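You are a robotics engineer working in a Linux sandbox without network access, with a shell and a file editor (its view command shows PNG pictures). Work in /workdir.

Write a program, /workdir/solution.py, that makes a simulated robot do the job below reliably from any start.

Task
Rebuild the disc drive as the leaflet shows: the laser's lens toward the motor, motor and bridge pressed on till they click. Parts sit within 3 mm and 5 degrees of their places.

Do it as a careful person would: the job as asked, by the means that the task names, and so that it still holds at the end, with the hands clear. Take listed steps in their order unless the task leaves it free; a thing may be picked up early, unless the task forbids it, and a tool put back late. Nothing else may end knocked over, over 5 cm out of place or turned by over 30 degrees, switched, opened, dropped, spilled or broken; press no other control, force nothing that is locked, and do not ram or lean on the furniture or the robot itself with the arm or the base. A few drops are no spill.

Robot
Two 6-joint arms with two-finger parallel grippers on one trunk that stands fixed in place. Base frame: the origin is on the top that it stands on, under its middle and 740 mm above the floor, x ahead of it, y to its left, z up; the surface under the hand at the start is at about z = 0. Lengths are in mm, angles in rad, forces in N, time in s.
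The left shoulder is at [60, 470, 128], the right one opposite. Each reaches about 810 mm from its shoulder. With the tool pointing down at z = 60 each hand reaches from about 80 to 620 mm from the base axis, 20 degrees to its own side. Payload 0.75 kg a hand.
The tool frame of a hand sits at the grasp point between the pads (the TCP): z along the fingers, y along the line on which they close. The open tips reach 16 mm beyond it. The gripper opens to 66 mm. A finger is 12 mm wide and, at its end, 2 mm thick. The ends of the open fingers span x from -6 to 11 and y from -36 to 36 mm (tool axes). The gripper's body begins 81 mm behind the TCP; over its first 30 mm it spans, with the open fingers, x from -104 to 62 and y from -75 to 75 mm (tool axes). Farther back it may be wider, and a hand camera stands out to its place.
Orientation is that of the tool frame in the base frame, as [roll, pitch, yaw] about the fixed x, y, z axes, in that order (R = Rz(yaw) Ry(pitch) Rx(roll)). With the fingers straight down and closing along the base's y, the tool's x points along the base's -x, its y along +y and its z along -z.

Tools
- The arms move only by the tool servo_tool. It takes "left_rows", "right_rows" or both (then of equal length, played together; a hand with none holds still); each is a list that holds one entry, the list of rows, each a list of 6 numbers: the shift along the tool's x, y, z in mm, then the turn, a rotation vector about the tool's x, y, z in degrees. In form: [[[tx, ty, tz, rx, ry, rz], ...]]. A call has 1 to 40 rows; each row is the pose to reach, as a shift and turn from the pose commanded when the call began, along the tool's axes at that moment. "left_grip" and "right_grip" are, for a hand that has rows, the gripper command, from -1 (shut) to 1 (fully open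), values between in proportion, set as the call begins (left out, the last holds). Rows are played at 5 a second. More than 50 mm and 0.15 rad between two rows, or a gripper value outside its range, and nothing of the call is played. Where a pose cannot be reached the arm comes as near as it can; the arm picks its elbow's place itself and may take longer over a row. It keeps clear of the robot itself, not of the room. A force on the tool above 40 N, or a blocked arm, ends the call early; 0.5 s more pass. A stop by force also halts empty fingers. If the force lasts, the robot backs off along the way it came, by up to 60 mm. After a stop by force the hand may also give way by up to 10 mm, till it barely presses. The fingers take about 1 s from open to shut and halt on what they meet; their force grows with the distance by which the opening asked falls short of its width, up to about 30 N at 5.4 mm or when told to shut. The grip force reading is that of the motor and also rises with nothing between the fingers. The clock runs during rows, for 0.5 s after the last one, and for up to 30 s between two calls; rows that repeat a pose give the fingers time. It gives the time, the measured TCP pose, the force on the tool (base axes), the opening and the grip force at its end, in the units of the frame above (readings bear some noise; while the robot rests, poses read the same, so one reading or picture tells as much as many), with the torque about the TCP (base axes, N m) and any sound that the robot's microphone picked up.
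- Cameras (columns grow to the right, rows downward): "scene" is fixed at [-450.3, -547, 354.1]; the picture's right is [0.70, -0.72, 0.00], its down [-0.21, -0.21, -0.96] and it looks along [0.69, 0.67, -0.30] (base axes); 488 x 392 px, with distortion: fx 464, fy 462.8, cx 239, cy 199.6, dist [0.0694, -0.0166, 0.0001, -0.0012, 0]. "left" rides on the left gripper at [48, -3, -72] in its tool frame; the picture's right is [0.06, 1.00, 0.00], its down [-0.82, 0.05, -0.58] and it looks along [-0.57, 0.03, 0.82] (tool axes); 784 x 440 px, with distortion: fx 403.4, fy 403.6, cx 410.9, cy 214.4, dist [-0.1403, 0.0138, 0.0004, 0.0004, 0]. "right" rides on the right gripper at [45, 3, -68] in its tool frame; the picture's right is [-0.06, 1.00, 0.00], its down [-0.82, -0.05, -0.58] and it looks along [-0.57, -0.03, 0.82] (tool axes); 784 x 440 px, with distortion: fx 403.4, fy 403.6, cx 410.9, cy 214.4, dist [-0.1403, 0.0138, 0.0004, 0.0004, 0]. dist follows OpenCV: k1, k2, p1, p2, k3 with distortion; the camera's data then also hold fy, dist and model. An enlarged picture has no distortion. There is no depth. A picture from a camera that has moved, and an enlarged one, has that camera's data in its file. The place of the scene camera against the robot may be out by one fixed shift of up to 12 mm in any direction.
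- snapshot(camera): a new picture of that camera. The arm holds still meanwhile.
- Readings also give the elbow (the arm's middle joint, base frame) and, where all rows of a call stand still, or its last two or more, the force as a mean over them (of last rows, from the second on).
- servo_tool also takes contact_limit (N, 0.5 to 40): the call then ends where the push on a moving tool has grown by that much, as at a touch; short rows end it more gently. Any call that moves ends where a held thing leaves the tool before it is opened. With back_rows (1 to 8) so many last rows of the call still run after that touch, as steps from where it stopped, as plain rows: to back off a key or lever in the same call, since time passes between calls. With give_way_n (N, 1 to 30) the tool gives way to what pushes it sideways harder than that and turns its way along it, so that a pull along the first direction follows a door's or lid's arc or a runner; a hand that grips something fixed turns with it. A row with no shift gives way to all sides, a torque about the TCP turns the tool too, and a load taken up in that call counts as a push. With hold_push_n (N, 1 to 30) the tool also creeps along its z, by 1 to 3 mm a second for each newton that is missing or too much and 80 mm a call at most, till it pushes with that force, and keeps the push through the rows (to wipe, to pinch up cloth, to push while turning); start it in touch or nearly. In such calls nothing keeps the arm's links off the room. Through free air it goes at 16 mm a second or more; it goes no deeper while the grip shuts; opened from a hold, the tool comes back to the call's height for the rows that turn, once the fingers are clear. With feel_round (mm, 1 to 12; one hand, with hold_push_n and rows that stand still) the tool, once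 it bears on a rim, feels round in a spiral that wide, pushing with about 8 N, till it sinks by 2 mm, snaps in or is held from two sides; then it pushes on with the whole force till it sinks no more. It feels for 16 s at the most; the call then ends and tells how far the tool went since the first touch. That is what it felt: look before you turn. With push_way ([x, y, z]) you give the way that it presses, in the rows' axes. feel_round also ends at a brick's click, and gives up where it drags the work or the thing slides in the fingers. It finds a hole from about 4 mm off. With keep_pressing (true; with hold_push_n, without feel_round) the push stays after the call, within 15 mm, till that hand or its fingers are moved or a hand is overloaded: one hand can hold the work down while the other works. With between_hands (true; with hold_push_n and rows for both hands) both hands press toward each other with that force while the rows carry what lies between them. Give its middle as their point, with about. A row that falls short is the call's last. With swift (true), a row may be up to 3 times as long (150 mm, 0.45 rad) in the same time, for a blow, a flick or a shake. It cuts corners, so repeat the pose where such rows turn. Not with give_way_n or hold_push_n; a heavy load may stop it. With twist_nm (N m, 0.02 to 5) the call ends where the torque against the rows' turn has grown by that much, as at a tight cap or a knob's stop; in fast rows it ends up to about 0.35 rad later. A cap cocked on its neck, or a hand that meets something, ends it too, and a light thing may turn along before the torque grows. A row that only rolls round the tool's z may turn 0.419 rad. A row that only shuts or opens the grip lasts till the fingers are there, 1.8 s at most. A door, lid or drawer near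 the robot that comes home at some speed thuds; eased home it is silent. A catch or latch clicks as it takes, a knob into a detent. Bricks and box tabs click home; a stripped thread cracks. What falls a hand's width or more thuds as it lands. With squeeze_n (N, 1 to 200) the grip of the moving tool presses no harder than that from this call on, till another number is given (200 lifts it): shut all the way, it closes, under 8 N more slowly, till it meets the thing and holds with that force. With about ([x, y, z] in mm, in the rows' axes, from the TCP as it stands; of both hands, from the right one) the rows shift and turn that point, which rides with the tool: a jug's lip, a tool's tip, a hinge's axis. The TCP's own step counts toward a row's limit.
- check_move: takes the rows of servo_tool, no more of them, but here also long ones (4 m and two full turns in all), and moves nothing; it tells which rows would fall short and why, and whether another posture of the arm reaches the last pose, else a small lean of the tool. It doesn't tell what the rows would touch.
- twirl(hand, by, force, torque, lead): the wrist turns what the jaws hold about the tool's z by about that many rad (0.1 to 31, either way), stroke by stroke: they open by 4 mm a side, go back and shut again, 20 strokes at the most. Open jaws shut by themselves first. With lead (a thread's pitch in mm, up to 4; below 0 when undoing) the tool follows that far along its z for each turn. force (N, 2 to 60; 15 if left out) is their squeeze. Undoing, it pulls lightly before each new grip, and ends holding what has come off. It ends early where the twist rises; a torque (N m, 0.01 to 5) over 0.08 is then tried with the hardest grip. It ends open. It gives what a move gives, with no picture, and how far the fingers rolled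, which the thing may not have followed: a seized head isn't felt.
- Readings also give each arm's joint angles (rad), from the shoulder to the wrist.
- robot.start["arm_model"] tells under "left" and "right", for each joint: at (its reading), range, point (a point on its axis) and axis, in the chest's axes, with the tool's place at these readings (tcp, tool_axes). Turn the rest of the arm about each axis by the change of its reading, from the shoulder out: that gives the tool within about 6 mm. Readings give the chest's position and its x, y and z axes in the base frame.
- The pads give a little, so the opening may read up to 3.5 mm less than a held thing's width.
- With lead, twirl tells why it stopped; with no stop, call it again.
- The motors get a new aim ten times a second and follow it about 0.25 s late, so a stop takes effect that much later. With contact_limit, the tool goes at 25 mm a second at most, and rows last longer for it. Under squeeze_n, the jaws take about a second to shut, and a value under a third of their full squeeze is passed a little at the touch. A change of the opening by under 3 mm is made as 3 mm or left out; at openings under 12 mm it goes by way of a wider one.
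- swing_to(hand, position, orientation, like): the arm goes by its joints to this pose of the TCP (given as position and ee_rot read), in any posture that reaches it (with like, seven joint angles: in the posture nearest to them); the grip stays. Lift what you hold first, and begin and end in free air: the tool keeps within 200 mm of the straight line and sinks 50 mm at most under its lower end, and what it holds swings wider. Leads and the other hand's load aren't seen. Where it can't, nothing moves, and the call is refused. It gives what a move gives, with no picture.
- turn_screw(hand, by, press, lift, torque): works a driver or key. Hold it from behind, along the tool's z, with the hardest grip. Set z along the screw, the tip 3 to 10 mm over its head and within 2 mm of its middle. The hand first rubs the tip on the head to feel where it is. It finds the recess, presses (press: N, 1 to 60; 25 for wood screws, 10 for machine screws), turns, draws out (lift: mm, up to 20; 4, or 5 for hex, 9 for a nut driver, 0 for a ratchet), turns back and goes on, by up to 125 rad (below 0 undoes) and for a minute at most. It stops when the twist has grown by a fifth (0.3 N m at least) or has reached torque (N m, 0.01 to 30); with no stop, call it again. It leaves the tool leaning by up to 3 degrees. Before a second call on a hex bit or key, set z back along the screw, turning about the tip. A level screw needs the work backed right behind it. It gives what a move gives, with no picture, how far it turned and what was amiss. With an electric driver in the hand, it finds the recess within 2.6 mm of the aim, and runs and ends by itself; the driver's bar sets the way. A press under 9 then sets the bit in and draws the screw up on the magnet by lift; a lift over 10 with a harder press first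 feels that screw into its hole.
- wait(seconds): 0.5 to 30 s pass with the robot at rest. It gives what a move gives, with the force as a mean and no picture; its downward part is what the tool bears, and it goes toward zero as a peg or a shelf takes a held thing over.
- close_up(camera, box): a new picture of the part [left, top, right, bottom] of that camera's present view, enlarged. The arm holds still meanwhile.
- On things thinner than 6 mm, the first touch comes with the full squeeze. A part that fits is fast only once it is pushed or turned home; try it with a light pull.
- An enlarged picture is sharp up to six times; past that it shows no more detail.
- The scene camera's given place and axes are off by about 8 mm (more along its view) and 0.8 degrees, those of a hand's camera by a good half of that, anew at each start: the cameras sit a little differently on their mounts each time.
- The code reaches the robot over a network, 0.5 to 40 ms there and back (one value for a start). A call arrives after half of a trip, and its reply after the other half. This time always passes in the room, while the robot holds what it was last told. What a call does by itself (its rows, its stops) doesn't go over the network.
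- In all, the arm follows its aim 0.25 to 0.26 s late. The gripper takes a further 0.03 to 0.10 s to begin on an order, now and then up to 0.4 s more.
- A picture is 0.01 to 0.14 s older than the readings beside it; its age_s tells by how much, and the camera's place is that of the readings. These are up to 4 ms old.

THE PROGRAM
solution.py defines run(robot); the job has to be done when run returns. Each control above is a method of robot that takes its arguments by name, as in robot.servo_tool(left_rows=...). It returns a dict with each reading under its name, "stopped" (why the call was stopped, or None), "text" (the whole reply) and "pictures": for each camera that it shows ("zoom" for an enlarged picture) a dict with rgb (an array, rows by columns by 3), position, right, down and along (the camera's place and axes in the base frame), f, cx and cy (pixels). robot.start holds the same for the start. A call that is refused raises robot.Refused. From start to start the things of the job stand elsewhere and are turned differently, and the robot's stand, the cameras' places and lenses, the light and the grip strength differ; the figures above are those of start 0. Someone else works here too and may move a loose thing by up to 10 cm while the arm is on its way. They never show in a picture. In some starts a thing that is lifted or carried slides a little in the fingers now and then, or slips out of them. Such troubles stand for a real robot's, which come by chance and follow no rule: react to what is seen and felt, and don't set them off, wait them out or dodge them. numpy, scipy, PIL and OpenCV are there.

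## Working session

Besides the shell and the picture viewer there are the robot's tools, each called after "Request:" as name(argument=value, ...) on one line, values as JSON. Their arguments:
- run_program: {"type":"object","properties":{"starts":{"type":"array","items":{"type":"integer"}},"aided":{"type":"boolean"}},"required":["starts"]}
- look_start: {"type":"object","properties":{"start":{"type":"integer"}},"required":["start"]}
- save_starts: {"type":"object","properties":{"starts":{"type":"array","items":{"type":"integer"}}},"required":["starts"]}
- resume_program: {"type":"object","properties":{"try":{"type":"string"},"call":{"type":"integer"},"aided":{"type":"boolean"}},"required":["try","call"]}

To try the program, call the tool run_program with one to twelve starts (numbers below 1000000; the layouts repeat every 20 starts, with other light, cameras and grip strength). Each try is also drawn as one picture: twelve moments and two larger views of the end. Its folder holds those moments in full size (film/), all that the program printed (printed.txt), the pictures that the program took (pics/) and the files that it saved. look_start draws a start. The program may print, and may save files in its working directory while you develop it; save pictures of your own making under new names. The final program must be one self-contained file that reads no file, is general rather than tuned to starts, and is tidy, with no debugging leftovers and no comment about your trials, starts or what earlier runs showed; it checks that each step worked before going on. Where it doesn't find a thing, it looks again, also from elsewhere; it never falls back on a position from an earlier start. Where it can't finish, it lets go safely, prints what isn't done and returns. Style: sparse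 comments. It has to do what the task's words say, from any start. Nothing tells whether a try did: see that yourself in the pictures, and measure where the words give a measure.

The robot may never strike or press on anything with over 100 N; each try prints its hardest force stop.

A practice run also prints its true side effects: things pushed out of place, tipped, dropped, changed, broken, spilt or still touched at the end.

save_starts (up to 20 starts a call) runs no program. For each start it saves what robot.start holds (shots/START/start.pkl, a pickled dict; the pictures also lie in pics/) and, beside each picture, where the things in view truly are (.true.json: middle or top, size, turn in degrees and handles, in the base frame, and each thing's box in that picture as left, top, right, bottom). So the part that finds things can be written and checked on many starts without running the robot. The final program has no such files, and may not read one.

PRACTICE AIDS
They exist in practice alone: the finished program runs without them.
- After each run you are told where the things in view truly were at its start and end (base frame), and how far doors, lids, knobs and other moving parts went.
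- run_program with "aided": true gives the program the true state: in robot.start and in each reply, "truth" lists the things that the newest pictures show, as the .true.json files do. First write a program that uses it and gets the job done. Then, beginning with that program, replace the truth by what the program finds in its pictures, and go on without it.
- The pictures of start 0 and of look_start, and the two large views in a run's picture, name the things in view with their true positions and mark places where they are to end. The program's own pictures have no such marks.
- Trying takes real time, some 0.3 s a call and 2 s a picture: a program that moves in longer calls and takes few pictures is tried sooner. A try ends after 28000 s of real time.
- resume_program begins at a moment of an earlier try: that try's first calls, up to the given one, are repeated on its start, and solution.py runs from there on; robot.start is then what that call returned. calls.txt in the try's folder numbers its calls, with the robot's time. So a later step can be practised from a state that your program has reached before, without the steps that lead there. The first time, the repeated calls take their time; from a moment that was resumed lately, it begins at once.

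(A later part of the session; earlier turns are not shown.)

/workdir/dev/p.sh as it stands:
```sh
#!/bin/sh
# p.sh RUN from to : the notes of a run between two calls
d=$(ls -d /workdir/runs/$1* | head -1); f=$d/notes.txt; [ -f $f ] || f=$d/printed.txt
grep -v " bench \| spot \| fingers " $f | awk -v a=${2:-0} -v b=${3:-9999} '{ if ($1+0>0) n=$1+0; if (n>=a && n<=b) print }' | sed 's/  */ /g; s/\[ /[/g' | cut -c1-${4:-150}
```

Request:
run_program(starts=[101,116,117,118,119,135,120,123,124,130,132,133])

```text
start 101: the program ran to its end; ended at 574 s after 405 calls; force stops 0; side effects: none; picture: runs/018_start101/film.png
truly, at the start (base frame, mm): rubber damper middle [367.0, -207.0, 14.0], turned 81.0 degrees; rubber damper middle [112.0, -148.0, 14.0], turned -77.0 degrees; rubber damper middle [135.0, -212.0, 14.0], turned 90.0 degrees; laser deck middle [175.0, 258.0, 22.0], turned -90.0 degrees; laser block middle [196.0, -259.0, 16.0], turned -40.0 degrees; large gear middle [272.0, -102.0, 17.0], turned -109.0 degrees; small gear middle [334.0, -279.0, 17.0], turned 86.0 degrees; disc clamp middle [217.0, -164.0, 19.0], turned 69.0 degrees; spindle motor middle [320.0, -225.0, 18.0], turned -60.0 degrees; clamp bridge middle [310.0, 248.0, 22.0], turned -90.0 degrees; drive leaflet middle [492.0, 28.0, 133.0], turned -90.0 degrees; drive chassis middle [225.0, 28.0, 34.0], turned -90.0 degrees; drive board middle [225.0, 28.0, 8.0], turned -90.0 degrees; yellow cloth middle [299.0, -464.0, 26.0], its own corners [[300.0, -482.0, 1.0], [291.0, -358.0, 1.0], [277.0, -543.0, 15.0], [320.0, -577.0, 1.0]], 20% lying open
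truly, at the end (base frame, mm): rubber damper middle [272.0, 30.0, 17.0], turned 82.0 degrees; rubber damper middle [177.0, 70.0, 17.0], turned 95.0 degrees; rubber damper middle [176.0, 30.0, 17.0], turned -95.0 degrees; laser deck middle [224.0, 50.0, 28.0], turned -90.0 degrees; laser block middle [249.0, 51.0, 34.0], turned -90.0 degrees; large gear middle [179.0, -17.0, 20.0], turned -141.0 degrees; small gear middle [209.0, -17.0, 20.0], turned 120.0 degrees; disc clamp middle [205.0, 50.0, 59.0], turned 15.0 degrees; spindle motor middle [204.0, 50.0, 37.0], turned -47.0 degrees; clamp bridge middle [205.0, 28.0, 56.0], turned -90.0 degrees; yellow cloth middle [299.0, -464.0, 26.0], its own corners [[300.0, -482.0, 1.0], [291.0, -358.0, 1.0], [277.0, -543.0, 15.0], [320.0, -577.0, 1.0]], 20% lying open; red power plug middle [240.0, -650.0, 7.0], turned -90.0 degrees; drive leaflet middle [492.0, 28.0, 133.0], turned -90.0 degrees; drive chassis middle [225.0, 28.0, 34.0], turned -90.0 degrees; drive board middle [225.0, 28.0, 8.0], turned -90.0 degrees
285 trouble: the motor has shifted in the fingers
405 the drive is rebuilt
405 calls 406 pics 83 real 1651 cpu 138 began 86566

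start 116: the program ran to its end; ended at 566 s after 505 calls; force stops 0; side effects: none; picture: runs/018_start116/film.png
truly, at the start (base frame, mm): rubber damper middle [136.0, -193.0, 14.0], turned 32.0 degrees; rubber damper middle [178.0, -157.0, 14.0], turned -168.0 degrees; rubber damper middle [127.0, -267.0, 14.0], turned 118.0 degrees; rubber damper middle [116.0, -347.0, 6.0], turned 110.0 degrees; laser deck middle [225.0, 208.0, 22.0], turned -90.0 degrees; laser block middle [306.0, -312.0, 16.0], turned 95.0 degrees; large gear middle [277.0, -191.0, 17.0], turned 101.0 degrees; small gear middle [251.0, -309.0, 17.0], turned -6.0 degrees; disc clamp middle [152.0, 132.0, 19.0], turned 50.0 degrees; spindle motor middle [364.0, -319.0, 18.0], turned -18.0 degrees; clamp bridge middle [360.0, 198.0, 22.0], turned -90.0 degrees; drive chassis middle [275.0, -22.0, 34.0], turned -90.0 degrees; drive leaflet middle [541.0, 10.0, 133.0], turned -90.0 degrees; drive board middle [275.0, -22.0, 8.0], turned -90.0 degrees; yellow cloth middle [349.0, -513.0, 26.0], its own corners [[350.0, -531.0, 1.0], [341.0, -408.0, 1.0], [327.0, -593.0, 15.0], [370.0, -627.0, 1.0]], 20% lying open
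truly, at the end (base frame, mm): rubber damper middle [227.0, 21.0, 17.0], turned 56.0 degrees; rubber damper middle [226.0, -20.0, 17.0], turned 82.0 degrees; laser deck middle [274.0, 1.0, 28.0], turned -90.0 degrees; laser block middle [299.0, 1.0, 34.0], turned -91.0 degrees; large gear middle [229.0, -67.0, 20.0], turned 78.0 degrees; disc clamp middle [255.0, 1.0, 59.0], turned 118.0 degrees; clamp bridge middle [254.0, -21.0, 56.0], turned -90.0 degrees; yellow cloth middle [349.0, -513.0, 26.0], its own corners [[350.0, -531.0, 1.0], [341.0, -408.0, 1.0], [327.0, -593.0, 15.0], [370.0, -627.0, 1.0]], 20% lying open; red power plug middle [290.0, -700.0, 7.0], turned -90.0 degrees; drive leaflet middle [541.0, 10.0, 133.0], turned -90.0 degrees; drive board middle [275.0, -22.0, 8.0], turned -90.0 degrees; drive chassis middle [274.0, -21.0, 34.0], turned -90.0 degrees
505 the drive is rebuilt
505 calls 506 pics 92 real 1696 cpu 96 began 86546

start 117: the program ran to its end; ended at 576 s after 475 calls; force stops 0; side effects: none; picture: runs/018_start117/film.png
truly, at the start (base frame, mm): rubber damper middle [221.0, -225.0, 14.0], turned 148.0 degrees; rubber damper middle [400.0, -245.0, 14.0], turned -106.0 degrees; rubber damper middle [61.0, -258.0, 6.0], turned -51.0 degrees; rubber damper middle [101.0, -286.0, 6.0], turned -133.0 degrees; laser deck middle [225.0, 208.0, 22.0], turned -90.0 degrees; laser block middle [254.0, -290.0, 16.0], turned 92.0 degrees; large gear middle [332.0, -214.0, 17.0], turned 4.0 degrees; small gear middle [320.0, -307.0, 17.0], turned -142.0 degrees; disc clamp middle [198.0, 142.0, 19.0], turned 2.0 degrees; spindle motor middle [394.0, -294.0, 18.0], turned -131.0 degrees; clamp bridge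 middle [360.0, 198.0, 22.0], turned -90.0 degrees; drive chassis middle [275.0, -22.0, 34.0], turned -90.0 degrees; drive board middle [275.0, -22.0, 8.0], turned -90.0 degrees; drive leaflet middle [545.0, -20.0, 133.0], turned -90.0 degrees; yellow cloth middle [349.0, -513.0, 26.0], its own corners [[350.0, -531.0, 1.0], [341.0, -408.0, 1.0], [327.0, -593.0, 15.0], [370.0, -627.0, 1.0]], 20% lying open
truly, at the end (base frame, mm): rubber damper middle [227.0, -20.0, 17.0], turned -52.0 degrees; laser deck middle [275.0, 1.0, 28.0], turned -90.0 degrees; laser block middle [300.0, 1.0, 34.0], turned -90.0 degrees; large gear middle [229.0, -67.0, 20.0], turned -3.0 degrees; small gear middle [260.0, -67.0, 20.0], turned -98.0 degrees; disc clamp middle [256.0, 2.0, 59.0], turned 66.0 degrees; clamp bridge middle [255.0, -21.0, 56.0], turned -90.0 degrees; yellow cloth middle [349.0, -513.0, 26.0], its own corners [[350.0, -531.0, 1.0], [341.0, -408.0, 1.0], [327.0, -593.0, 15.0], [370.0, -627.0, 1.0]], 20% lying open; red power plug middle [290.0, -700.0, 7.0], turned -90.0 degrees; drive chassis middle [275.0, -21.0, 34.0], turned -90.0 degrees; drive board middle [275.0, -22.0, 8.0], turned -90.0 degrees; drive leaflet middle [545.0, -20.0, 133.0], turned -90.0 degrees
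475 the drive is rebuilt
475 calls 476 pics 92 real 1671 cpu 108 began 86526

start 118: the program ran to its end; ended at 880 s after 2097 calls; force stops 2, the hardest at 51 N; side effects: none; picture: runs/018_start118/film.png
truly, at the start (base frame, mm): rubber damper middle [364.0, -360.0, 14.0], turned 126.0 degrees; rubber damper middle [226.0, -377.0, 7.0], turned -4.0 degrees; rubber damper middle [192.0, -235.0, 14.0], turned -45.0 degrees; laser deck middle [225.0, 208.0, 22.0], turned -90.0 degrees; laser block middle [306.0, -293.0, 16.0], turned -117.0 degrees; large gear middle [315.0, -228.0, 17.0], turned -137.0 degrees; small gear middle [270.0, -369.0, 13.0], turned -13.0 degrees; disc clamp middle [294.0, 275.0, 19.0], turned 161.0 degrees; spindle motor middle [164.0, -164.0, 18.0], turned 58.0 degrees; clamp bridge middle [360.0, 198.0, 22.0], turned -90.0 degrees; drive chassis middle [275.0, -22.0, 34.0], turned -90.0 degrees; drive board middle [275.0, -22.0, 8.0], turned -90.0 degrees; drive leaflet middle [542.0, -22.0, 133.0], turned -90.0 degrees; yellow cloth middle [349.0, -513.0, 26.0], its own corners [[350.0, -531.0, 1.0], [341.0, -408.0, 1.0], [327.0, -593.0, 15.0], [370.0, -627.0, 1.0]], 20% lying open
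truly, at the end (base frame, mm): rubber damper middle [227.0, -20.0, 17.0], turned 34.0 degrees; laser deck middle [275.0, 0.0, 28.0], turned -90.0 degrees; laser block middle [300.0, -1.0, 34.0], turned -90.0 degrees; large gear middle [229.0, -68.0, 20.0], turned -133.0 degrees; disc clamp middle [255.0, 0.0, 59.0], turned 126.0 degrees; clamp bridge middle [255.0, -22.0, 56.0], turned -90.0 degrees; yellow cloth middle [349.0, -513.0, 26.0], its own corners [[350.0, -531.0, 1.0], [341.0, -408.0, 1.0], [327.0, -593.0, 15.0], [370.0, -627.0, 1.0]], 20% lying open; red power plug middle [290.0, -700.0, 7.0], turned -90.0 degrees; drive board middle [275.0, -22.0, 8.0], turned -90.0 degrees; drive chassis middle [275.0, -22.0, 34.0], turned -90.0 degrees; drive leaflet middle [542.0, -22.0, 133.0], turned -90.0 degrees
372 trouble: the fingers missed the small gear
536 trouble: the fingers missed the small gear
833 trouble: the fingers missed the small gear
1131 trouble: the fingers missed the small gear
1307 trouble: the fingers missed the small gear
1485 trouble: the fingers missed the small gear
1653 trouble: the fingers missed the small gear
1979 trouble: the laser block does not sit right
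2057 trouble: the disc clamp left the fingers
2073 trouble: the fingers missed the disc clamp
2097 the drive is rebuilt
2097 calls 2098 pics 111 real 2481 cpu 175 began 86524

start 119: the program ran to its end; ended at 609 s after 425 calls; force stops 0; side effects: none; picture: runs/018_start119/film.png
truly, at the start (base frame, mm): rubber damper middle [256.0, -208.0, 14.0], turned -171.0 degrees; rubber damper middle [299.0, -170.0, 14.0], turned 102.0 degrees; rubber damper middle [147.0, -227.0, 6.0], turned -155.0 degrees; rubber damper middle [196.0, -326.0, 6.0], turned -83.0 degrees; laser deck middle [275.0, 258.0, 22.0], turned -90.0 degrees; laser block middle [457.0, -293.0, 16.0], turned 164.0 degrees; large gear middle [441.0, 37.0, 17.0], turned 68.0 degrees; small gear middle [283.0, -257.0, 17.0], turned -81.0 degrees; disc clamp middle [307.0, 166.0, 19.0], turned -110.0 degrees; spindle motor middle [363.0, -223.0, 18.0], turned -178.0 degrees; clamp bridge middle [410.0, 248.0, 22.0], turned -90.0 degrees; drive chassis middle [325.0, 28.0, 34.0], turned -90.0 degrees; drive board middle [325.0, 28.0, 8.0], turned -90.0 degrees; drive leaflet middle [592.0, 28.0, 133.0], turned -90.0 degrees; yellow cloth middle [399.0, -464.0, 26.0], its own corners [[400.0, -482.0, 1.0], [391.0, -358.0, 1.0], [377.0, -543.0, 15.0], [420.0, -577.0, 1.0]], 20% lying open
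truly, at the end (base frame, mm): rubber damper middle [277.0, 69.0, 17.0], turned -176.0 degrees; rubber damper middle [277.0, 29.0, 17.0], turned -95.0 degrees; laser deck middle [325.0, 50.0, 28.0], turned -90.0 degrees; laser block middle [350.0, 50.0, 34.0], turned -90.0 degrees; large gear middle [280.0, -19.0, 20.0], turned 54.0 degrees; small gear middle [310.0, -18.0, 20.0], turned -72.0 degrees; disc clamp middle [306.0, 50.0, 59.0], turned -94.0 degrees; spindle motor middle [305.0, 50.0, 37.0], turned -163.0 degrees; clamp bridge middle [305.0, 27.0, 56.0], turned -90.0 degrees; yellow cloth middle [399.0, -464.0, 26.0], its own corners [[400.0, -482.0, 1.0], [391.0, -358.0, 1.0], [377.0, -543.0, 15.0], [420.0, -577.0, 1.0]], 20% lying open; red power plug middle [340.0, -650.0, 7.0], turned -90.0 degrees; drive chassis middle [325.0, 27.0, 34.0], turned -90.0 degrees; drive board middle [325.0, 28.0, 8.0], turned -90.0 degrees; drive leaflet middle [592.0, 28.0, 133.0], turned -90.0 degrees
425 the drive is rebuilt
425 calls 426 pics 93 real 1785 cpu 125 began 86547

start 135: the program ran to its end; ended at 597 s after 414 calls; force stops 0; side effects: none; picture: runs/018_start135/film.png
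truly, at the start (base frame, mm): rubber damper middle [175.0, -205.0, 14.0], turned 73.0 degrees; rubber damper middle [270.0, -253.0, 14.0], turned 19.0 degrees; rubber damper middle [102.0, -236.0, 6.0], turned -89.0 degrees; rubber damper middle [169.0, -297.0, 14.0], turned -119.0 degrees; laser deck middle [225.0, 208.0, 22.0], turned -90.0 degrees; laser block middle [117.0, -168.0, 13.0], turned 65.0 degrees; large gear middle [389.0, -53.0, 17.0], turned 83.0 degrees; small gear middle [432.0, -319.0, 14.0], turned -99.0 degrees; disc clamp middle [267.0, 98.0, 19.0], turned -108.0 degrees; spindle motor middle [330.0, -339.0, 18.0], turned 11.0 degrees; clamp bridge middle [360.0, 198.0, 22.0], turned -90.0 degrees; drive chassis middle [275.0, -22.0, 34.0], turned -90.0 degrees; drive board middle [275.0, -22.0, 8.0], turned -90.0 degrees; drive leaflet middle [542.0, -22.0, 133.0], turned -90.0 degrees; yellow cloth middle [349.0, -513.0, 26.0], its own corners [[350.0, -531.0, 1.0], [341.0, -408.0, 1.0], [327.0, -593.0, 15.0], [370.0, -627.0, 1.0]], 20% lying open
truly, at the end (base frame, mm): rubber damper middle [226.0, -20.0, 17.0], turned -126.0 degrees; laser deck middle [274.0, 0.0, 28.0], turned -90.0 degrees; laser block middle [299.0, 0.0, 34.0], turned -90.0 degrees; large gear middle [228.0, -69.0, 20.0], turned 51.0 degrees; disc clamp middle [254.0, 0.0, 59.0], turned -44.0 degrees; clamp bridge middle [254.0, -22.0, 56.0], turned -90.0 degrees; yellow cloth middle [349.0, -513.0, 26.0], its own corners [[350.0, -531.0, 1.0], [341.0, -408.0, 1.0], [327.0, -593.0, 15.0], [370.0, -627.0, 1.0]], 20% lying open; red power plug middle [290.0, -700.0, 7.0], turned -90.0 degrees; drive board middle [275.0, -22.0, 8.0], turned -90.0 degrees; drive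 chassis middle [274.0, -22.0, 34.0], turned -90.0 degrees; drive leaflet middle [542.0, -22.0, 133.0], turned -90.0 degrees
414 the drive is rebuilt
414 calls 415 pics 89 real 1777 cpu 87 began 86566

start 120: the program ran to its end; ended at 581 s after 493 calls; force stops 0; side effects: none; picture: runs/018_start120/film.png
truly, at the start (base frame, mm): rubber damper middle [259.0, -247.0, 14.0], turned 83.0 degrees; rubber damper middle [389.0, -226.0, 7.0], turned -83.0 degrees; rubber damper middle [132.0, -186.0, 14.0], turned 75.0 degrees; rubber damper middle [32.0, -327.0, 6.0], turned -173.0 degrees; laser deck middle [175.0, 258.0, 22.0], turned -90.0 degrees; laser block middle [164.0, -288.0, 16.0], turned 39.0 degrees; large gear middle [324.0, -106.0, 17.0], turned -45.0 degrees; small gear middle [335.0, -244.0, 17.0], turned 28.0 degrees; spindle motor middle [217.0, -131.0, 18.0], turned -120.0 degrees; clamp bridge middle [310.0, 248.0, 22.0], turned -90.0 degrees; drive leaflet middle [492.0, 28.0, 133.0], turned -90.0 degrees; drive chassis middle [225.0, 28.0, 34.0], turned -90.0 degrees; drive board middle [225.0, 28.0, 8.0], turned -90.0 degrees
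truly, at the end (base frame, mm): rubber damper middle [177.0, 70.0, 17.0], turned 81.0 degrees; rubber damper middle [177.0, 31.0, 17.0], turned -54.0 degrees; rubber damper middle [274.0, 31.0, 17.0], turned -113.0 degrees; laser deck middle [225.0, 50.0, 28.0], turned -90.0 degrees; laser block middle [249.0, 49.0, 34.0], turned -90.0 degrees; large gear middle [180.0, -17.0, 20.0], turned -67.0 degrees; small gear middle [210.0, -17.0, 20.0], turned 57.0 degrees; disc clamp middle [205.0, 51.0, 59.0], turned -163.0 degrees; spindle motor middle [205.0, 50.0, 37.0], turned -112.0 degrees; clamp bridge middle [205.0, 28.0, 56.0], turned -90.0 degrees; yellow cloth middle [299.0, -464.0, 26.0], its own corners [[300.0, -482.0, 1.0], [291.0, -358.0, 1.0], [277.0, -543.0, 15.0], [320.0, -577.0, 1.0]], 20% lying open; red power plug middle [240.0, -650.0, 7.0], turned -90.0 degrees; drive leaflet middle [492.0, 28.0, 133.0], turned -90.0 degrees; drive chassis middle [225.0, 28.0, 34.0], turned -90.0 degrees; drive board middle [225.0, 28.0, 8.0], turned -90.0 degrees
493 the drive is rebuilt
493 calls 494 pics 79 real 1708 cpu 131 began 86546

start 123: the program ran to its end; ended at 650 s after 475 calls; force stops 0; side effects: none; picture: runs/018_start123/film.png
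truly, at the start (base frame, mm): rubber damper middle [237.0, -231.0, 14.0], turned 133.0 degrees; rubber damper middle [441.0, -252.0, 7.0], turned -79.0 degrees; rubber damper middle [73.0, -256.0, 6.0], turned -98.0 degrees; rubber damper middle [165.0, -306.0, 14.0], turned -69.0 degrees; laser deck middle [225.0, 208.0, 22.0], turned -90.0 degrees; laser block middle [370.0, -347.0, 16.0], turned 26.0 degrees; large gear middle [292.0, -171.0, 17.0], turned 79.0 degrees; small gear middle [305.0, -359.0, 17.0], turned 90.0 degrees; disc clamp middle [170.0, 148.0, 19.0], turned -2.0 degrees; spindle motor middle [294.0, -288.0, 18.0], turned -5.0 degrees; clamp bridge middle [360.0, 198.0, 22.0], turned -90.0 degrees; drive chassis middle [275.0, -22.0, 34.0], turned -90.0 degrees; drive board middle [275.0, -22.0, 8.0], turned -90.0 degrees; drive leaflet middle [542.0, -22.0, 133.0], turned -90.0 degrees; yellow cloth middle [349.0, -514.0, 26.0], its own corners [[350.0, -532.0, 1.0], [341.0, -408.0, 1.0], [327.0, -593.0, 15.0], [370.0, -627.0, 1.0]], 20% lying open
truly, at the end (base frame, mm): rubber damper middle [228.0, -20.0, 17.0], turned -99.0 degrees; laser deck middle [275.0, 0.0, 28.0], turned -89.0 degrees; laser block middle [300.0, 1.0, 34.0], turned -89.0 degrees; large gear middle [229.0, -68.0, 20.0], turned 53.0 degrees; small gear middle [260.0, -67.0, 20.0], turned 120.0 degrees; disc clamp middle [256.0, 0.0, 59.0], turned 51.0 degrees; spindle motor middle [255.0, 0.0, 37.0], turned 21.0 degrees; clamp bridge middle [256.0, -22.0, 56.0], turned -90.0 degrees; yellow cloth middle [349.0, -514.0, 26.0], its own corners [[350.0, -532.0, 1.0], [341.0, -408.0, 1.0], [327.0, -593.0, 15.0], [370.0, -627.0, 1.0]], 20% lying open; red power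 plug middle [290.0, -700.0, 7.0], turned -90.0 degrees; drive board middle [275.0, -22.0, 8.0], turned -90.0 degrees; drive chassis middle [276.0, -22.0, 34.0], turned -90.0 degrees; drive leaflet middle [542.0, -22.0, 133.0], turned -90.0 degrees
118 trouble: the damper is not where it was seen
206 trouble: no damper was found
475 the drive is rebuilt
475 calls 476 pics 100 real 1805 cpu 108 began 86565

start 124: the program ran to its end; ended at 591 s after 424 calls; force stops 0; side effects: none; picture: runs/018_start124/film.png
truly, at the start (base frame, mm): rubber damper middle [225.0, -153.0, 14.0], turned 62.0 degrees; rubber damper middle [162.0, -194.0, 14.0], turned 1.0 degrees; rubber damper middle [146.0, -275.0, 14.0], turned -154.0 degrees; rubber damper middle [175.0, -350.0, 14.0], turned 138.0 degrees; laser deck middle [225.0, 208.0, 22.0], turned -90.0 degrees; laser block middle [265.0, -316.0, 16.0], turned 33.0 degrees; large gear middle [356.0, -222.0, 17.0], turned 100.0 degrees; small gear middle [412.0, -321.0, 17.0], turned -8.0 degrees; disc clamp middle [200.0, 145.0, 19.0], turned 66.0 degrees; spindle motor middle [149.0, -156.0, 18.0], turned -54.0 degrees; clamp bridge middle [360.0, 198.0, 22.0], turned -90.0 degrees; drive leaflet middle [541.0, -65.0, 133.0], turned -91.0 degrees; drive chassis middle [275.0, -22.0, 34.0], turned -90.0 degrees; drive board middle [275.0, -22.0, 8.0], turned -90.0 degrees; yellow cloth middle [349.0, -514.0, 26.0], its own corners [[350.0, -532.0, 1.0], [341.0, -408.0, 1.0], [327.0, -593.0, 15.0], [370.0, -627.0, 1.0]], 20% lying open
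truly, at the end (base frame, mm): rubber damper middle [227.0, -19.0, 17.0], turned -158.0 degrees; laser deck middle [276.0, 1.0, 28.0], turned -90.0 degrees; laser block middle [301.0, 2.0, 34.0], turned -90.0 degrees; large gear middle [229.0, -67.0, 20.0], turned 93.0 degrees; disc clamp middle [255.0, 1.0, 59.0], turned 128.0 degrees; clamp bridge middle [255.0, -21.0, 56.0], turned -90.0 degrees; yellow cloth middle [349.0, -514.0, 26.0], its own corners [[350.0, -532.0, 1.0], [341.0, -408.0, 1.0], [327.0, -593.0, 15.0], [370.0, -627.0, 1.0]], 20% lying open; red power plug middle [290.0, -700.0, 7.0], turned -90.0 degrees; drive chassis middle [275.0, -21.0, 34.0], turned -90.0 degrees; drive board middle [275.0, -22.0, 8.0], turned -90.0 degrees
424 the drive is rebuilt
424 calls 425 pics 86 real 1732 cpu 123 began 86526

start 130: the program ran to its end; ended at 699 s after 471 calls; force stops 0; side effects: none; picture: runs/018_start130/film.png
truly, at the start (base frame, mm): rubber damper middle [147.0, -270.0, 14.0], turned -36.0 degrees; rubber damper middle [176.0, -361.0, 14.0], turned -76.0 degrees; laser deck middle [225.0, 208.0, 22.0], turned -90.0 degrees; laser block middle [356.0, -374.0, 12.0], turned 8.0 degrees; large gear middle [385.0, -117.0, 17.0], turned -169.0 degrees; small gear middle [292.0, -303.0, 17.0], turned 160.0 degrees; disc clamp middle [127.0, 200.0, 19.0], turned -77.0 degrees; spindle motor middle [299.0, -381.0, 13.0], turned -178.0 degrees; clamp bridge middle [360.0, 198.0, 22.0], turned -90.0 degrees; drive chassis middle [275.0, -22.0, 34.0], turned -90.0 degrees; drive board middle [275.0, -22.0, 8.0], turned -90.0 degrees; drive leaflet middle [542.0, -13.0, 133.0], turned -89.0 degrees; yellow cloth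 middle [349.0, -514.0, 26.0], its own corners [[350.0, -532.0, 1.0], [341.0, -408.0, 1.0], [327.0, -593.0, 15.0], [370.0, -627.0, 1.0]], 20% lying open
truly, at the end (base frame, mm): rubber damper middle [227.0, 21.0, 17.0], turned -112.0 degrees; rubber damper middle [227.0, -19.0, 17.0], turned -69.0 degrees; laser deck middle [276.0, 1.0, 28.0], turned -90.0 degrees; laser block middle [301.0, 1.0, 34.0], turned -91.0 degrees; large gear middle [230.0, -67.0, 20.0], turned 158.0 degrees; disc clamp middle [256.0, 1.0, 59.0], turned -25.0 degrees; clamp bridge middle [255.0, -21.0, 56.0], turned -90.0 degrees; yellow cloth middle [349.0, -513.0, 25.0], its own corners [[350.0, -531.0, 1.0], [341.0, -408.0, 1.0], [326.0, -593.0, 15.0], [370.0, -627.0, 1.0]], 20% lying open; red power plug middle [290.0, -700.0, 7.0], turned -90.0 degrees; drive chassis middle [275.0, -21.0, 34.0], turned -90.0 degrees; drive board middle [275.0, -22.0, 8.0], turned -90.0 degrees; drive leaflet middle [542.0, -13.0, 133.0], turned -89.0 degrees
324 trouble: the laser block does not sit right
471 the drive is rebuilt
471 calls 472 pics 110 real 2253 cpu 134 began 86544

start 132: the program ran to its end; ended at 647 s after 424 calls; force stops 0; side effects: none; picture: runs/018_start132/film.png
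truly, at the start (base frame, mm): rubber damper middle [324.0, -247.0, 14.0], turned 176.0 degrees; rubber damper middle [305.0, -374.0, 7.0], turned 0.0 degrees; rubber damper middle [128.0, -260.0, 14.0], turned 125.0 degrees; rubber damper middle [157.0, -308.0, 14.0], turned 8.0 degrees; laser deck middle [225.0, 208.0, 22.0], turned -90.0 degrees; laser block middle [343.0, -285.0, 16.0], turned -14.0 degrees; large gear middle [383.0, -153.0, 17.0], turned 89.0 degrees; small gear middle [270.0, -289.0, 17.0], turned 152.0 degrees; disc clamp middle [261.0, 287.0, 19.0], turned -176.0 degrees; spindle motor middle [394.0, -257.0, 18.0], turned 25.0 degrees; clamp bridge middle [360.0, 198.0, 22.0], turned -90.0 degrees; drive chassis middle [275.0, -22.0, 34.0], turned -90.0 degrees; drive board middle [275.0, -22.0, 8.0], turned -90.0 degrees; drive leaflet middle [542.0, -22.0, 133.0], turned -90.0 degrees; yellow cloth middle [349.0, -513.0, 26.0], its own corners [[350.0, -531.0, 1.0], [341.0, -408.0, 1.0], [327.0, -593.0, 15.0], [370.0, -627.0, 1.0]], 20% lying open
truly, at the end (base frame, mm): rubber damper middle [226.0, 20.0, 17.0], turned 146.0 degrees; rubber damper middle [227.0, -20.0, 17.0], turned -6.0 degrees; laser deck middle [275.0, 0.0, 28.0], turned -90.0 degrees; laser block middle [301.0, 0.0, 34.0], turned -90.0 degrees; large gear middle [229.0, -69.0, 20.0], turned 65.0 degrees; small gear middle [259.0, -69.0, 20.0], turned -179.0 degrees; disc clamp middle [255.0, 0.0, 59.0], turned -143.0 degrees; spindle motor middle [255.0, 0.0, 37.0], turned 58.0 degrees; clamp bridge middle [255.0, -23.0, 56.0], turned -90.0 degrees; yellow cloth middle [349.0, -513.0, 26.0], its own corners [[350.0, -531.0, 1.0], [341.0, -408.0, 1.0], [327.0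, -593.0, 15.0], [370.0, -627.0, 1.0]], 20% lying open; red power plug middle [290.0, -700.0, 7.0], turned -90.0 degrees; drive board middle [275.0, -22.0, 8.0], turned -90.0 degrees; drive chassis middle [275.0, -23.0, 34.0], turned -90.0 degrees; drive leaflet middle [542.0, -22.0, 133.0], turned -90.0 degrees
424 the drive is rebuilt
424 calls 425 pics 86 real 1771 cpu 184 began 86563

start 133: the program ran to its end; ended at 758 s after 556 calls; force stops 0; side effects: none; picture: runs/018_start133/film.png
truly, at the start (base frame, mm): rubber damper middle [251.0, -202.0, 14.0], turned -74.0 degrees; rubber damper middle [133.0, -168.0, 14.0], turned -68.0 degrees; rubber damper middle [169.0, -234.0, 14.0], turned 12.0 degrees; rubber damper middle [150.0, -322.0, 14.0], turned 146.0 degrees; laser deck middle [225.0, 208.0, 22.0], turned -90.0 degrees; laser block middle [224.0, -352.0, 16.0], turned -72.0 degrees; large gear middle [410.0, -110.0, 17.0], turned 167.0 degrees; small gear middle [321.0, -318.0, 17.0], turned 76.0 degrees; disc clamp middle [174.0, 148.0, 19.0], turned -71.0 degrees; spindle motor middle [443.0, -285.0, 13.0], turned -85.0 degrees; clamp bridge middle [360.0, 198.0, 22.0], turned -90.0 degrees; drive chassis middle [275.0, -22.0, 34.0], turned -90.0 degrees; drive board middle [275.0, -22.0, 8.0], turned -90.0 degrees; drive leaflet middle [549.0, -32.0, 133.0], turned -91.0 degrees; yellow cloth middle [349.0, -513.0, 26.0], its own corners [[350.0, -531.0, 1.0], [341.0, -408.0, 1.0], [327.0, -593.0, 15.0], [370.0, -627.0, 1.0]], 20% lying open
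truly, at the end (base frame, mm): rubber damper middle [227.0, -19.0, 17.0], turned -68.0 degrees; laser deck middle [276.0, 1.0, 28.0], turned -90.0 degrees; laser block middle [301.0, 1.0, 34.0], turned -90.0 degrees; large gear middle [229.0, -67.0, 20.0], turned 119.0 degrees; small gear middle [260.0, -67.0, 20.0], turned 98.0 degrees; disc clamp middle [256.0, 2.0, 59.0], turned -10.0 degrees; spindle motor middle [256.0, 1.0, 37.0], turned 39.0 degrees; clamp bridge middle [255.0, -21.0, 56.0], turned -90.0 degrees; yellow cloth middle [349.0, -513.0, 26.0], its own corners [[350.0, -531.0, 1.0], [341.0, -408.0, 1.0], [327.0, -593.0, 15.0], [370.0, -627.0, 1.0]], 20% lying open; red power plug middle [290.0, -700.0, 7.0], turned -90.0 degrees; drive chassis middle [275.0, -21.0, 34.0], turned -90.0 degrees; drive board middle [275.0, -22.0, 8.0], turned -90.0 degrees; drive leaflet middle [549.0, -32.0, 133.0], turned -91.0 degrees
73 trouble: the damper has shifted in the fingers
117 trouble: the damper is not where it was seen
288 trouble: the deck is not where it was seen
297 trouble: the deck is not where it was seen
355 trouble: the motor left the fingers
556 the drive is rebuilt
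556 calls 557 pics 109 real 2120 cpu 184 began 86526
```

```bash
cd /workdir; dev/p.sh 018_start118 190 1700 170 | grep -v "in hand\|line up" | head -90
```

```text
190 inspect damper [-48.1 -348. 8.5] yaw 86.1 tilt 89.4 q 0.72 (e 0.89 m 0.90 c 0.80 s 1.00) moved [0. 1.4 1.5]
201 plan right cost 11.8 rest tool [-48. -346. 24.] [-0.04 -0.54 -0.84] [0.06 0.84 -0.54]
204 take miss [-0.2 0.6 -0. ] None [0.9 1.6 3. ]
205 gripped 11.5 7.0
215 inspect damper [-29.5 -192.2 10.5] yaw -179.6 tilt 2.5 q 0.57 (e 0.65 m 0.71 c 0.77 s 0.83) moved [3. -3.1 -0.8]
215 plan right cost 3.5 seat tool [-27. -190. 30.] [-0.04 -0.02 -1. ] [-0.7 -0.71 0.04]
218 inspect damper [-29.4 -191.2 8.4] yaw -180.0 tilt 1.6 q 0.67 (e 0.75 m 0.76 c 0.81 s 1.09) moved [-0.3 0.8 -2. ]
218 plan right cost 4.1 seat tool [-28. -190. 28.] [0.02 0.02 -1. ] [-0.71 -0.71 -0.03]
221 take miss [-0.5 0.4 -0.6] None [0.2 -0.4 1.4]
222 gripped 12.8 4.5
234 lowered to 12.7 [0. 0.2 12.7] turn 0.6 force [0.8 1.3 3.1] None
236 lowered to -1.5 [-0.2 0.5 -0.1] turn 0.5 force [0.3 1.3 6.5] None
240 verify damper [-48.5 2. 10.8] yaw -0.0 tilt 1.5 q 0.78 (e 0.90 m 0.91 c 0.76 s 0.97) off [-0.5 0. -0.5]
240 ===== small gear t 292.7
277 plan right cost 4.2 seat tool [-4. -359. 26.] [-0. 0.56 -0.83] [-0.09 -0.83 -0.56]
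282 inspect small gear [-4.6 -349.2 16.5] yaw -88.9 tilt 146.8 q 0.62 (e 0.87 m 0.86 c 0.80 s 1.00) moved [-0.1 8.2 -1.7]
366 plan right cost 44.4 rest tool [-5. -351. 24.] [-0.01 0.55 -0.84] [0.02 -0.84 -0.55]
369 take miss [-0.5 -0. -0.1] None [0.6 -0.3 3.6]
370 gripped 21.0 33.0
456 plan right cost 45.3 rest tool [-4. -356. 21.] [-0.01 0.55 -0.84] [-0.02 0.84 0.55]
460 shaken 0.54 0.83
460 inspect small gear [-6.4 -348.1 15.8] yaw -109.9 tilt 145.6 q 0.53 (e 0.79 m 0.80 c 0.75 s 1.00) moved [-1.4 1.2 -0.6]
530 plan right cost 46.0 rest tool [-7. -355. 20.] [0.03 0.56 -0.83] [0.03 0.83 0.56]
533 take miss [0.2 1. -0.2] None [2.7 0. 0.3]
534 gripped 21.0 33.0
607 plan right cost 47.4 rest tool [-7. -355. 20.] [0.03 0.56 -0.83] [0.03 0.83 0.56]
610 shaken 0.55 0.86
610 inspect small gear [-6.3 -348.4 17.2] yaw -113.8 tilt 143.7 q 0.51 (e 0.74 m 0.73 c 0.79 s 1.02) moved [1.3 -0.2 1.6]
699 plan right cost 49.8 rest tool [2. -343. 23.] [-0.29 0.2 -0.94] [-0.71 -0.7 0.07]
703 inspect small gear [-5.3 -348.5 16.7] yaw 171.7 tilt 148.5 q 0.60 (e 0.86 m 0.84 c 0.78 s 0.87) moved [-0.4 -0.5 -1. ]
786 plan right cost 51.0 rest tool [-5. -355. 22.] [0.01 0.52 -0.85] [-0.1 0.85 0.52]
790 inspect small gear [-5.4 -346.5 13.8] yaw 172.9 tilt 145.7 q 0.46 (e 0.73 m 0.73 c 0.74 s 1.00) moved [-0.4 2.3 -2.6]
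827 plan right cost 49.4 rest tool [-5. -353. 18.] [-0.02 0.56 -0.83] [-0.1 0.82 0.56]
830 take miss [1. 0.4 1.2] None [0.3 -3.6 6.8]
831 gripped 21.0 33.0
875 plan right cost 50.0 rest tool [-5. -353. 18.] [-0.02 0.56 -0.83] [-0.1 0.82 0.56]
878 shaken 0.54 0.86
878 inspect small gear [-4.3 -348.8 17.6] yaw 167.1 tilt 142.6 q 0.52 (e 0.74 m 0.74 c 0.81 s 1.00) moved [2.9 -2.2 4. ]
961 plan right cost 49.1 rest tool [3. -342. 24.] [-0.18 0.14 -0.97] [-0.6 -0.8 -0. ]
965 inspect small gear [-3.6 -348.3 16.3] yaw 171.8 tilt 151.8 q 0.59 (e 0.84 m 0.83 c 0.80 s 0.81) moved [-0.6 -0.4 -2. ]
1041 plan right cost 52.6 rest tool [-3. -349. 24.] [0.04 0.47 -0.88] [-0.14 -0.87 -0.47]
1044 inspect small gear [-4.2 -349.5 16.5] yaw -111.7 tilt 149.9 q 0.64 (e 0.89 m 0.86 c 0.81 s 0.96) moved [-0.5 -0.9 0.3]
1124 plan right cost 51.3 rest tool [-4. -351. 24.] [0.05 0.5 -0.87] [-0.07 -0.86 -0.5 ]
1127 take miss [0.7 1.5 -0.3] None [1. 0.5 3. ]
1128 take miss [-0. 1. -1.3] None [2.3 0.1 1.7]
1129 gripped 21.0 32.8
1216 plan right cost 51.3 rest tool [-4. -351. 24.] [0.05 0.5 -0.87] [-0.07 -0.86 -0.5 ]
1219 inspect small gear [-4. -349.6 16.4] yaw -88.4 tilt 150.7 q 0.64 (e 0.89 m 0.88 c 0.81 s 1.04) moved [-0.2 -0.2 -0.1]
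1299 plan right cost 52.3 rest tool [-4. -351. 24.] [0. 0.49 -0.87] [0.02 -0.87 -0.49]
1302 take miss [-0.9 1.2 -0.4] None [0.2 -1.1 3.4]
1303 take miss [-1.6 1.1 -1.2] None [-0.2 -1. 2.5]
1304 take miss [-1. -0.4 -1.6] None [-3.9 0.3 -0.3]
1305 gripped 21.0 32.7
1389 plan right cost 53.4 rest tool [-4. -356. 22.] [0. 0.49 -0.87] [-0.02 0.87 0.49]
1393 shaken 0.58 0.81
1393 inspect small gear [-4.4 -349. 17. ] yaw 173.3 tilt 149.7 q 0.53 (e 0.78 m 0.78 c 0.77 s 1.00) moved [-0.3 0.7 0.6]
1479 plan right cost 55.1 rest tool [-4. -355. 22.] [0.01 0.5 -0.86] [-0.13 0.86 0.5 ]
1482 take miss [0.8 0.8 0.4] None [0.2 -1.2 3.2]
1483 gripped 21.0 32.7
1572 plan right cost 55.9 rest tool [-4. -350. 25.] [0.01 0.5 -0.86] [-0.13 -0.86 -0.5 ]
1576 inspect small gear [-3.2 -349.7 16. ] yaw -133.5 tilt 150.7 q 0.64 (e 0.89 m 0.87 c 0.82 s 1.00) moved [1.2 -0.8 -1. ]
1647 plan right cost 56.3 rest tool [-3. -351. 24.] [0.02 0.49 -0.87] [-0.16 -0.86 -0.48]
1650 take miss [-0.2 0.7 -0.9] None [0.9 -1.2 4. ]
1651 gripped 21.2 33.1
```

```bash
cd /workdir && ls && wc -l src/*.py && cat b.sh && ls runs | tail -30
```

```text
b.sh
dev
pics
runs
shots
solution.py
src
start0
view
   473 src/a_vision.py
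   109 src/b_parts.py
   225 src/c_arm.py
   246 src/d_hand.py
   240 src/e_world.py
   287 src/f_plan.py
   464 src/g_job.py
  2044 total
#!/bin/sh
cd /workdir && python3 dev/build.py $1 src/a_vision.py src/b_parts.py src/c_arm.py src/d_hand.py src/e_world.py src/f_plan.py src/g_job.py
015_start103
015_start104
015_start106
015_start108
015_start109
015_start111
015_start112
015_start113
015_start114
015_start115
015_start127
016_start113
017_start101
017_start116
017_start117
017_start118
017_start119
017_start135
018_start101
018_start116
018_start117
018_start118
018_start119
018_start120
018_start123
018_start124
018_start130
018_start132
018_start133
018_start135
```

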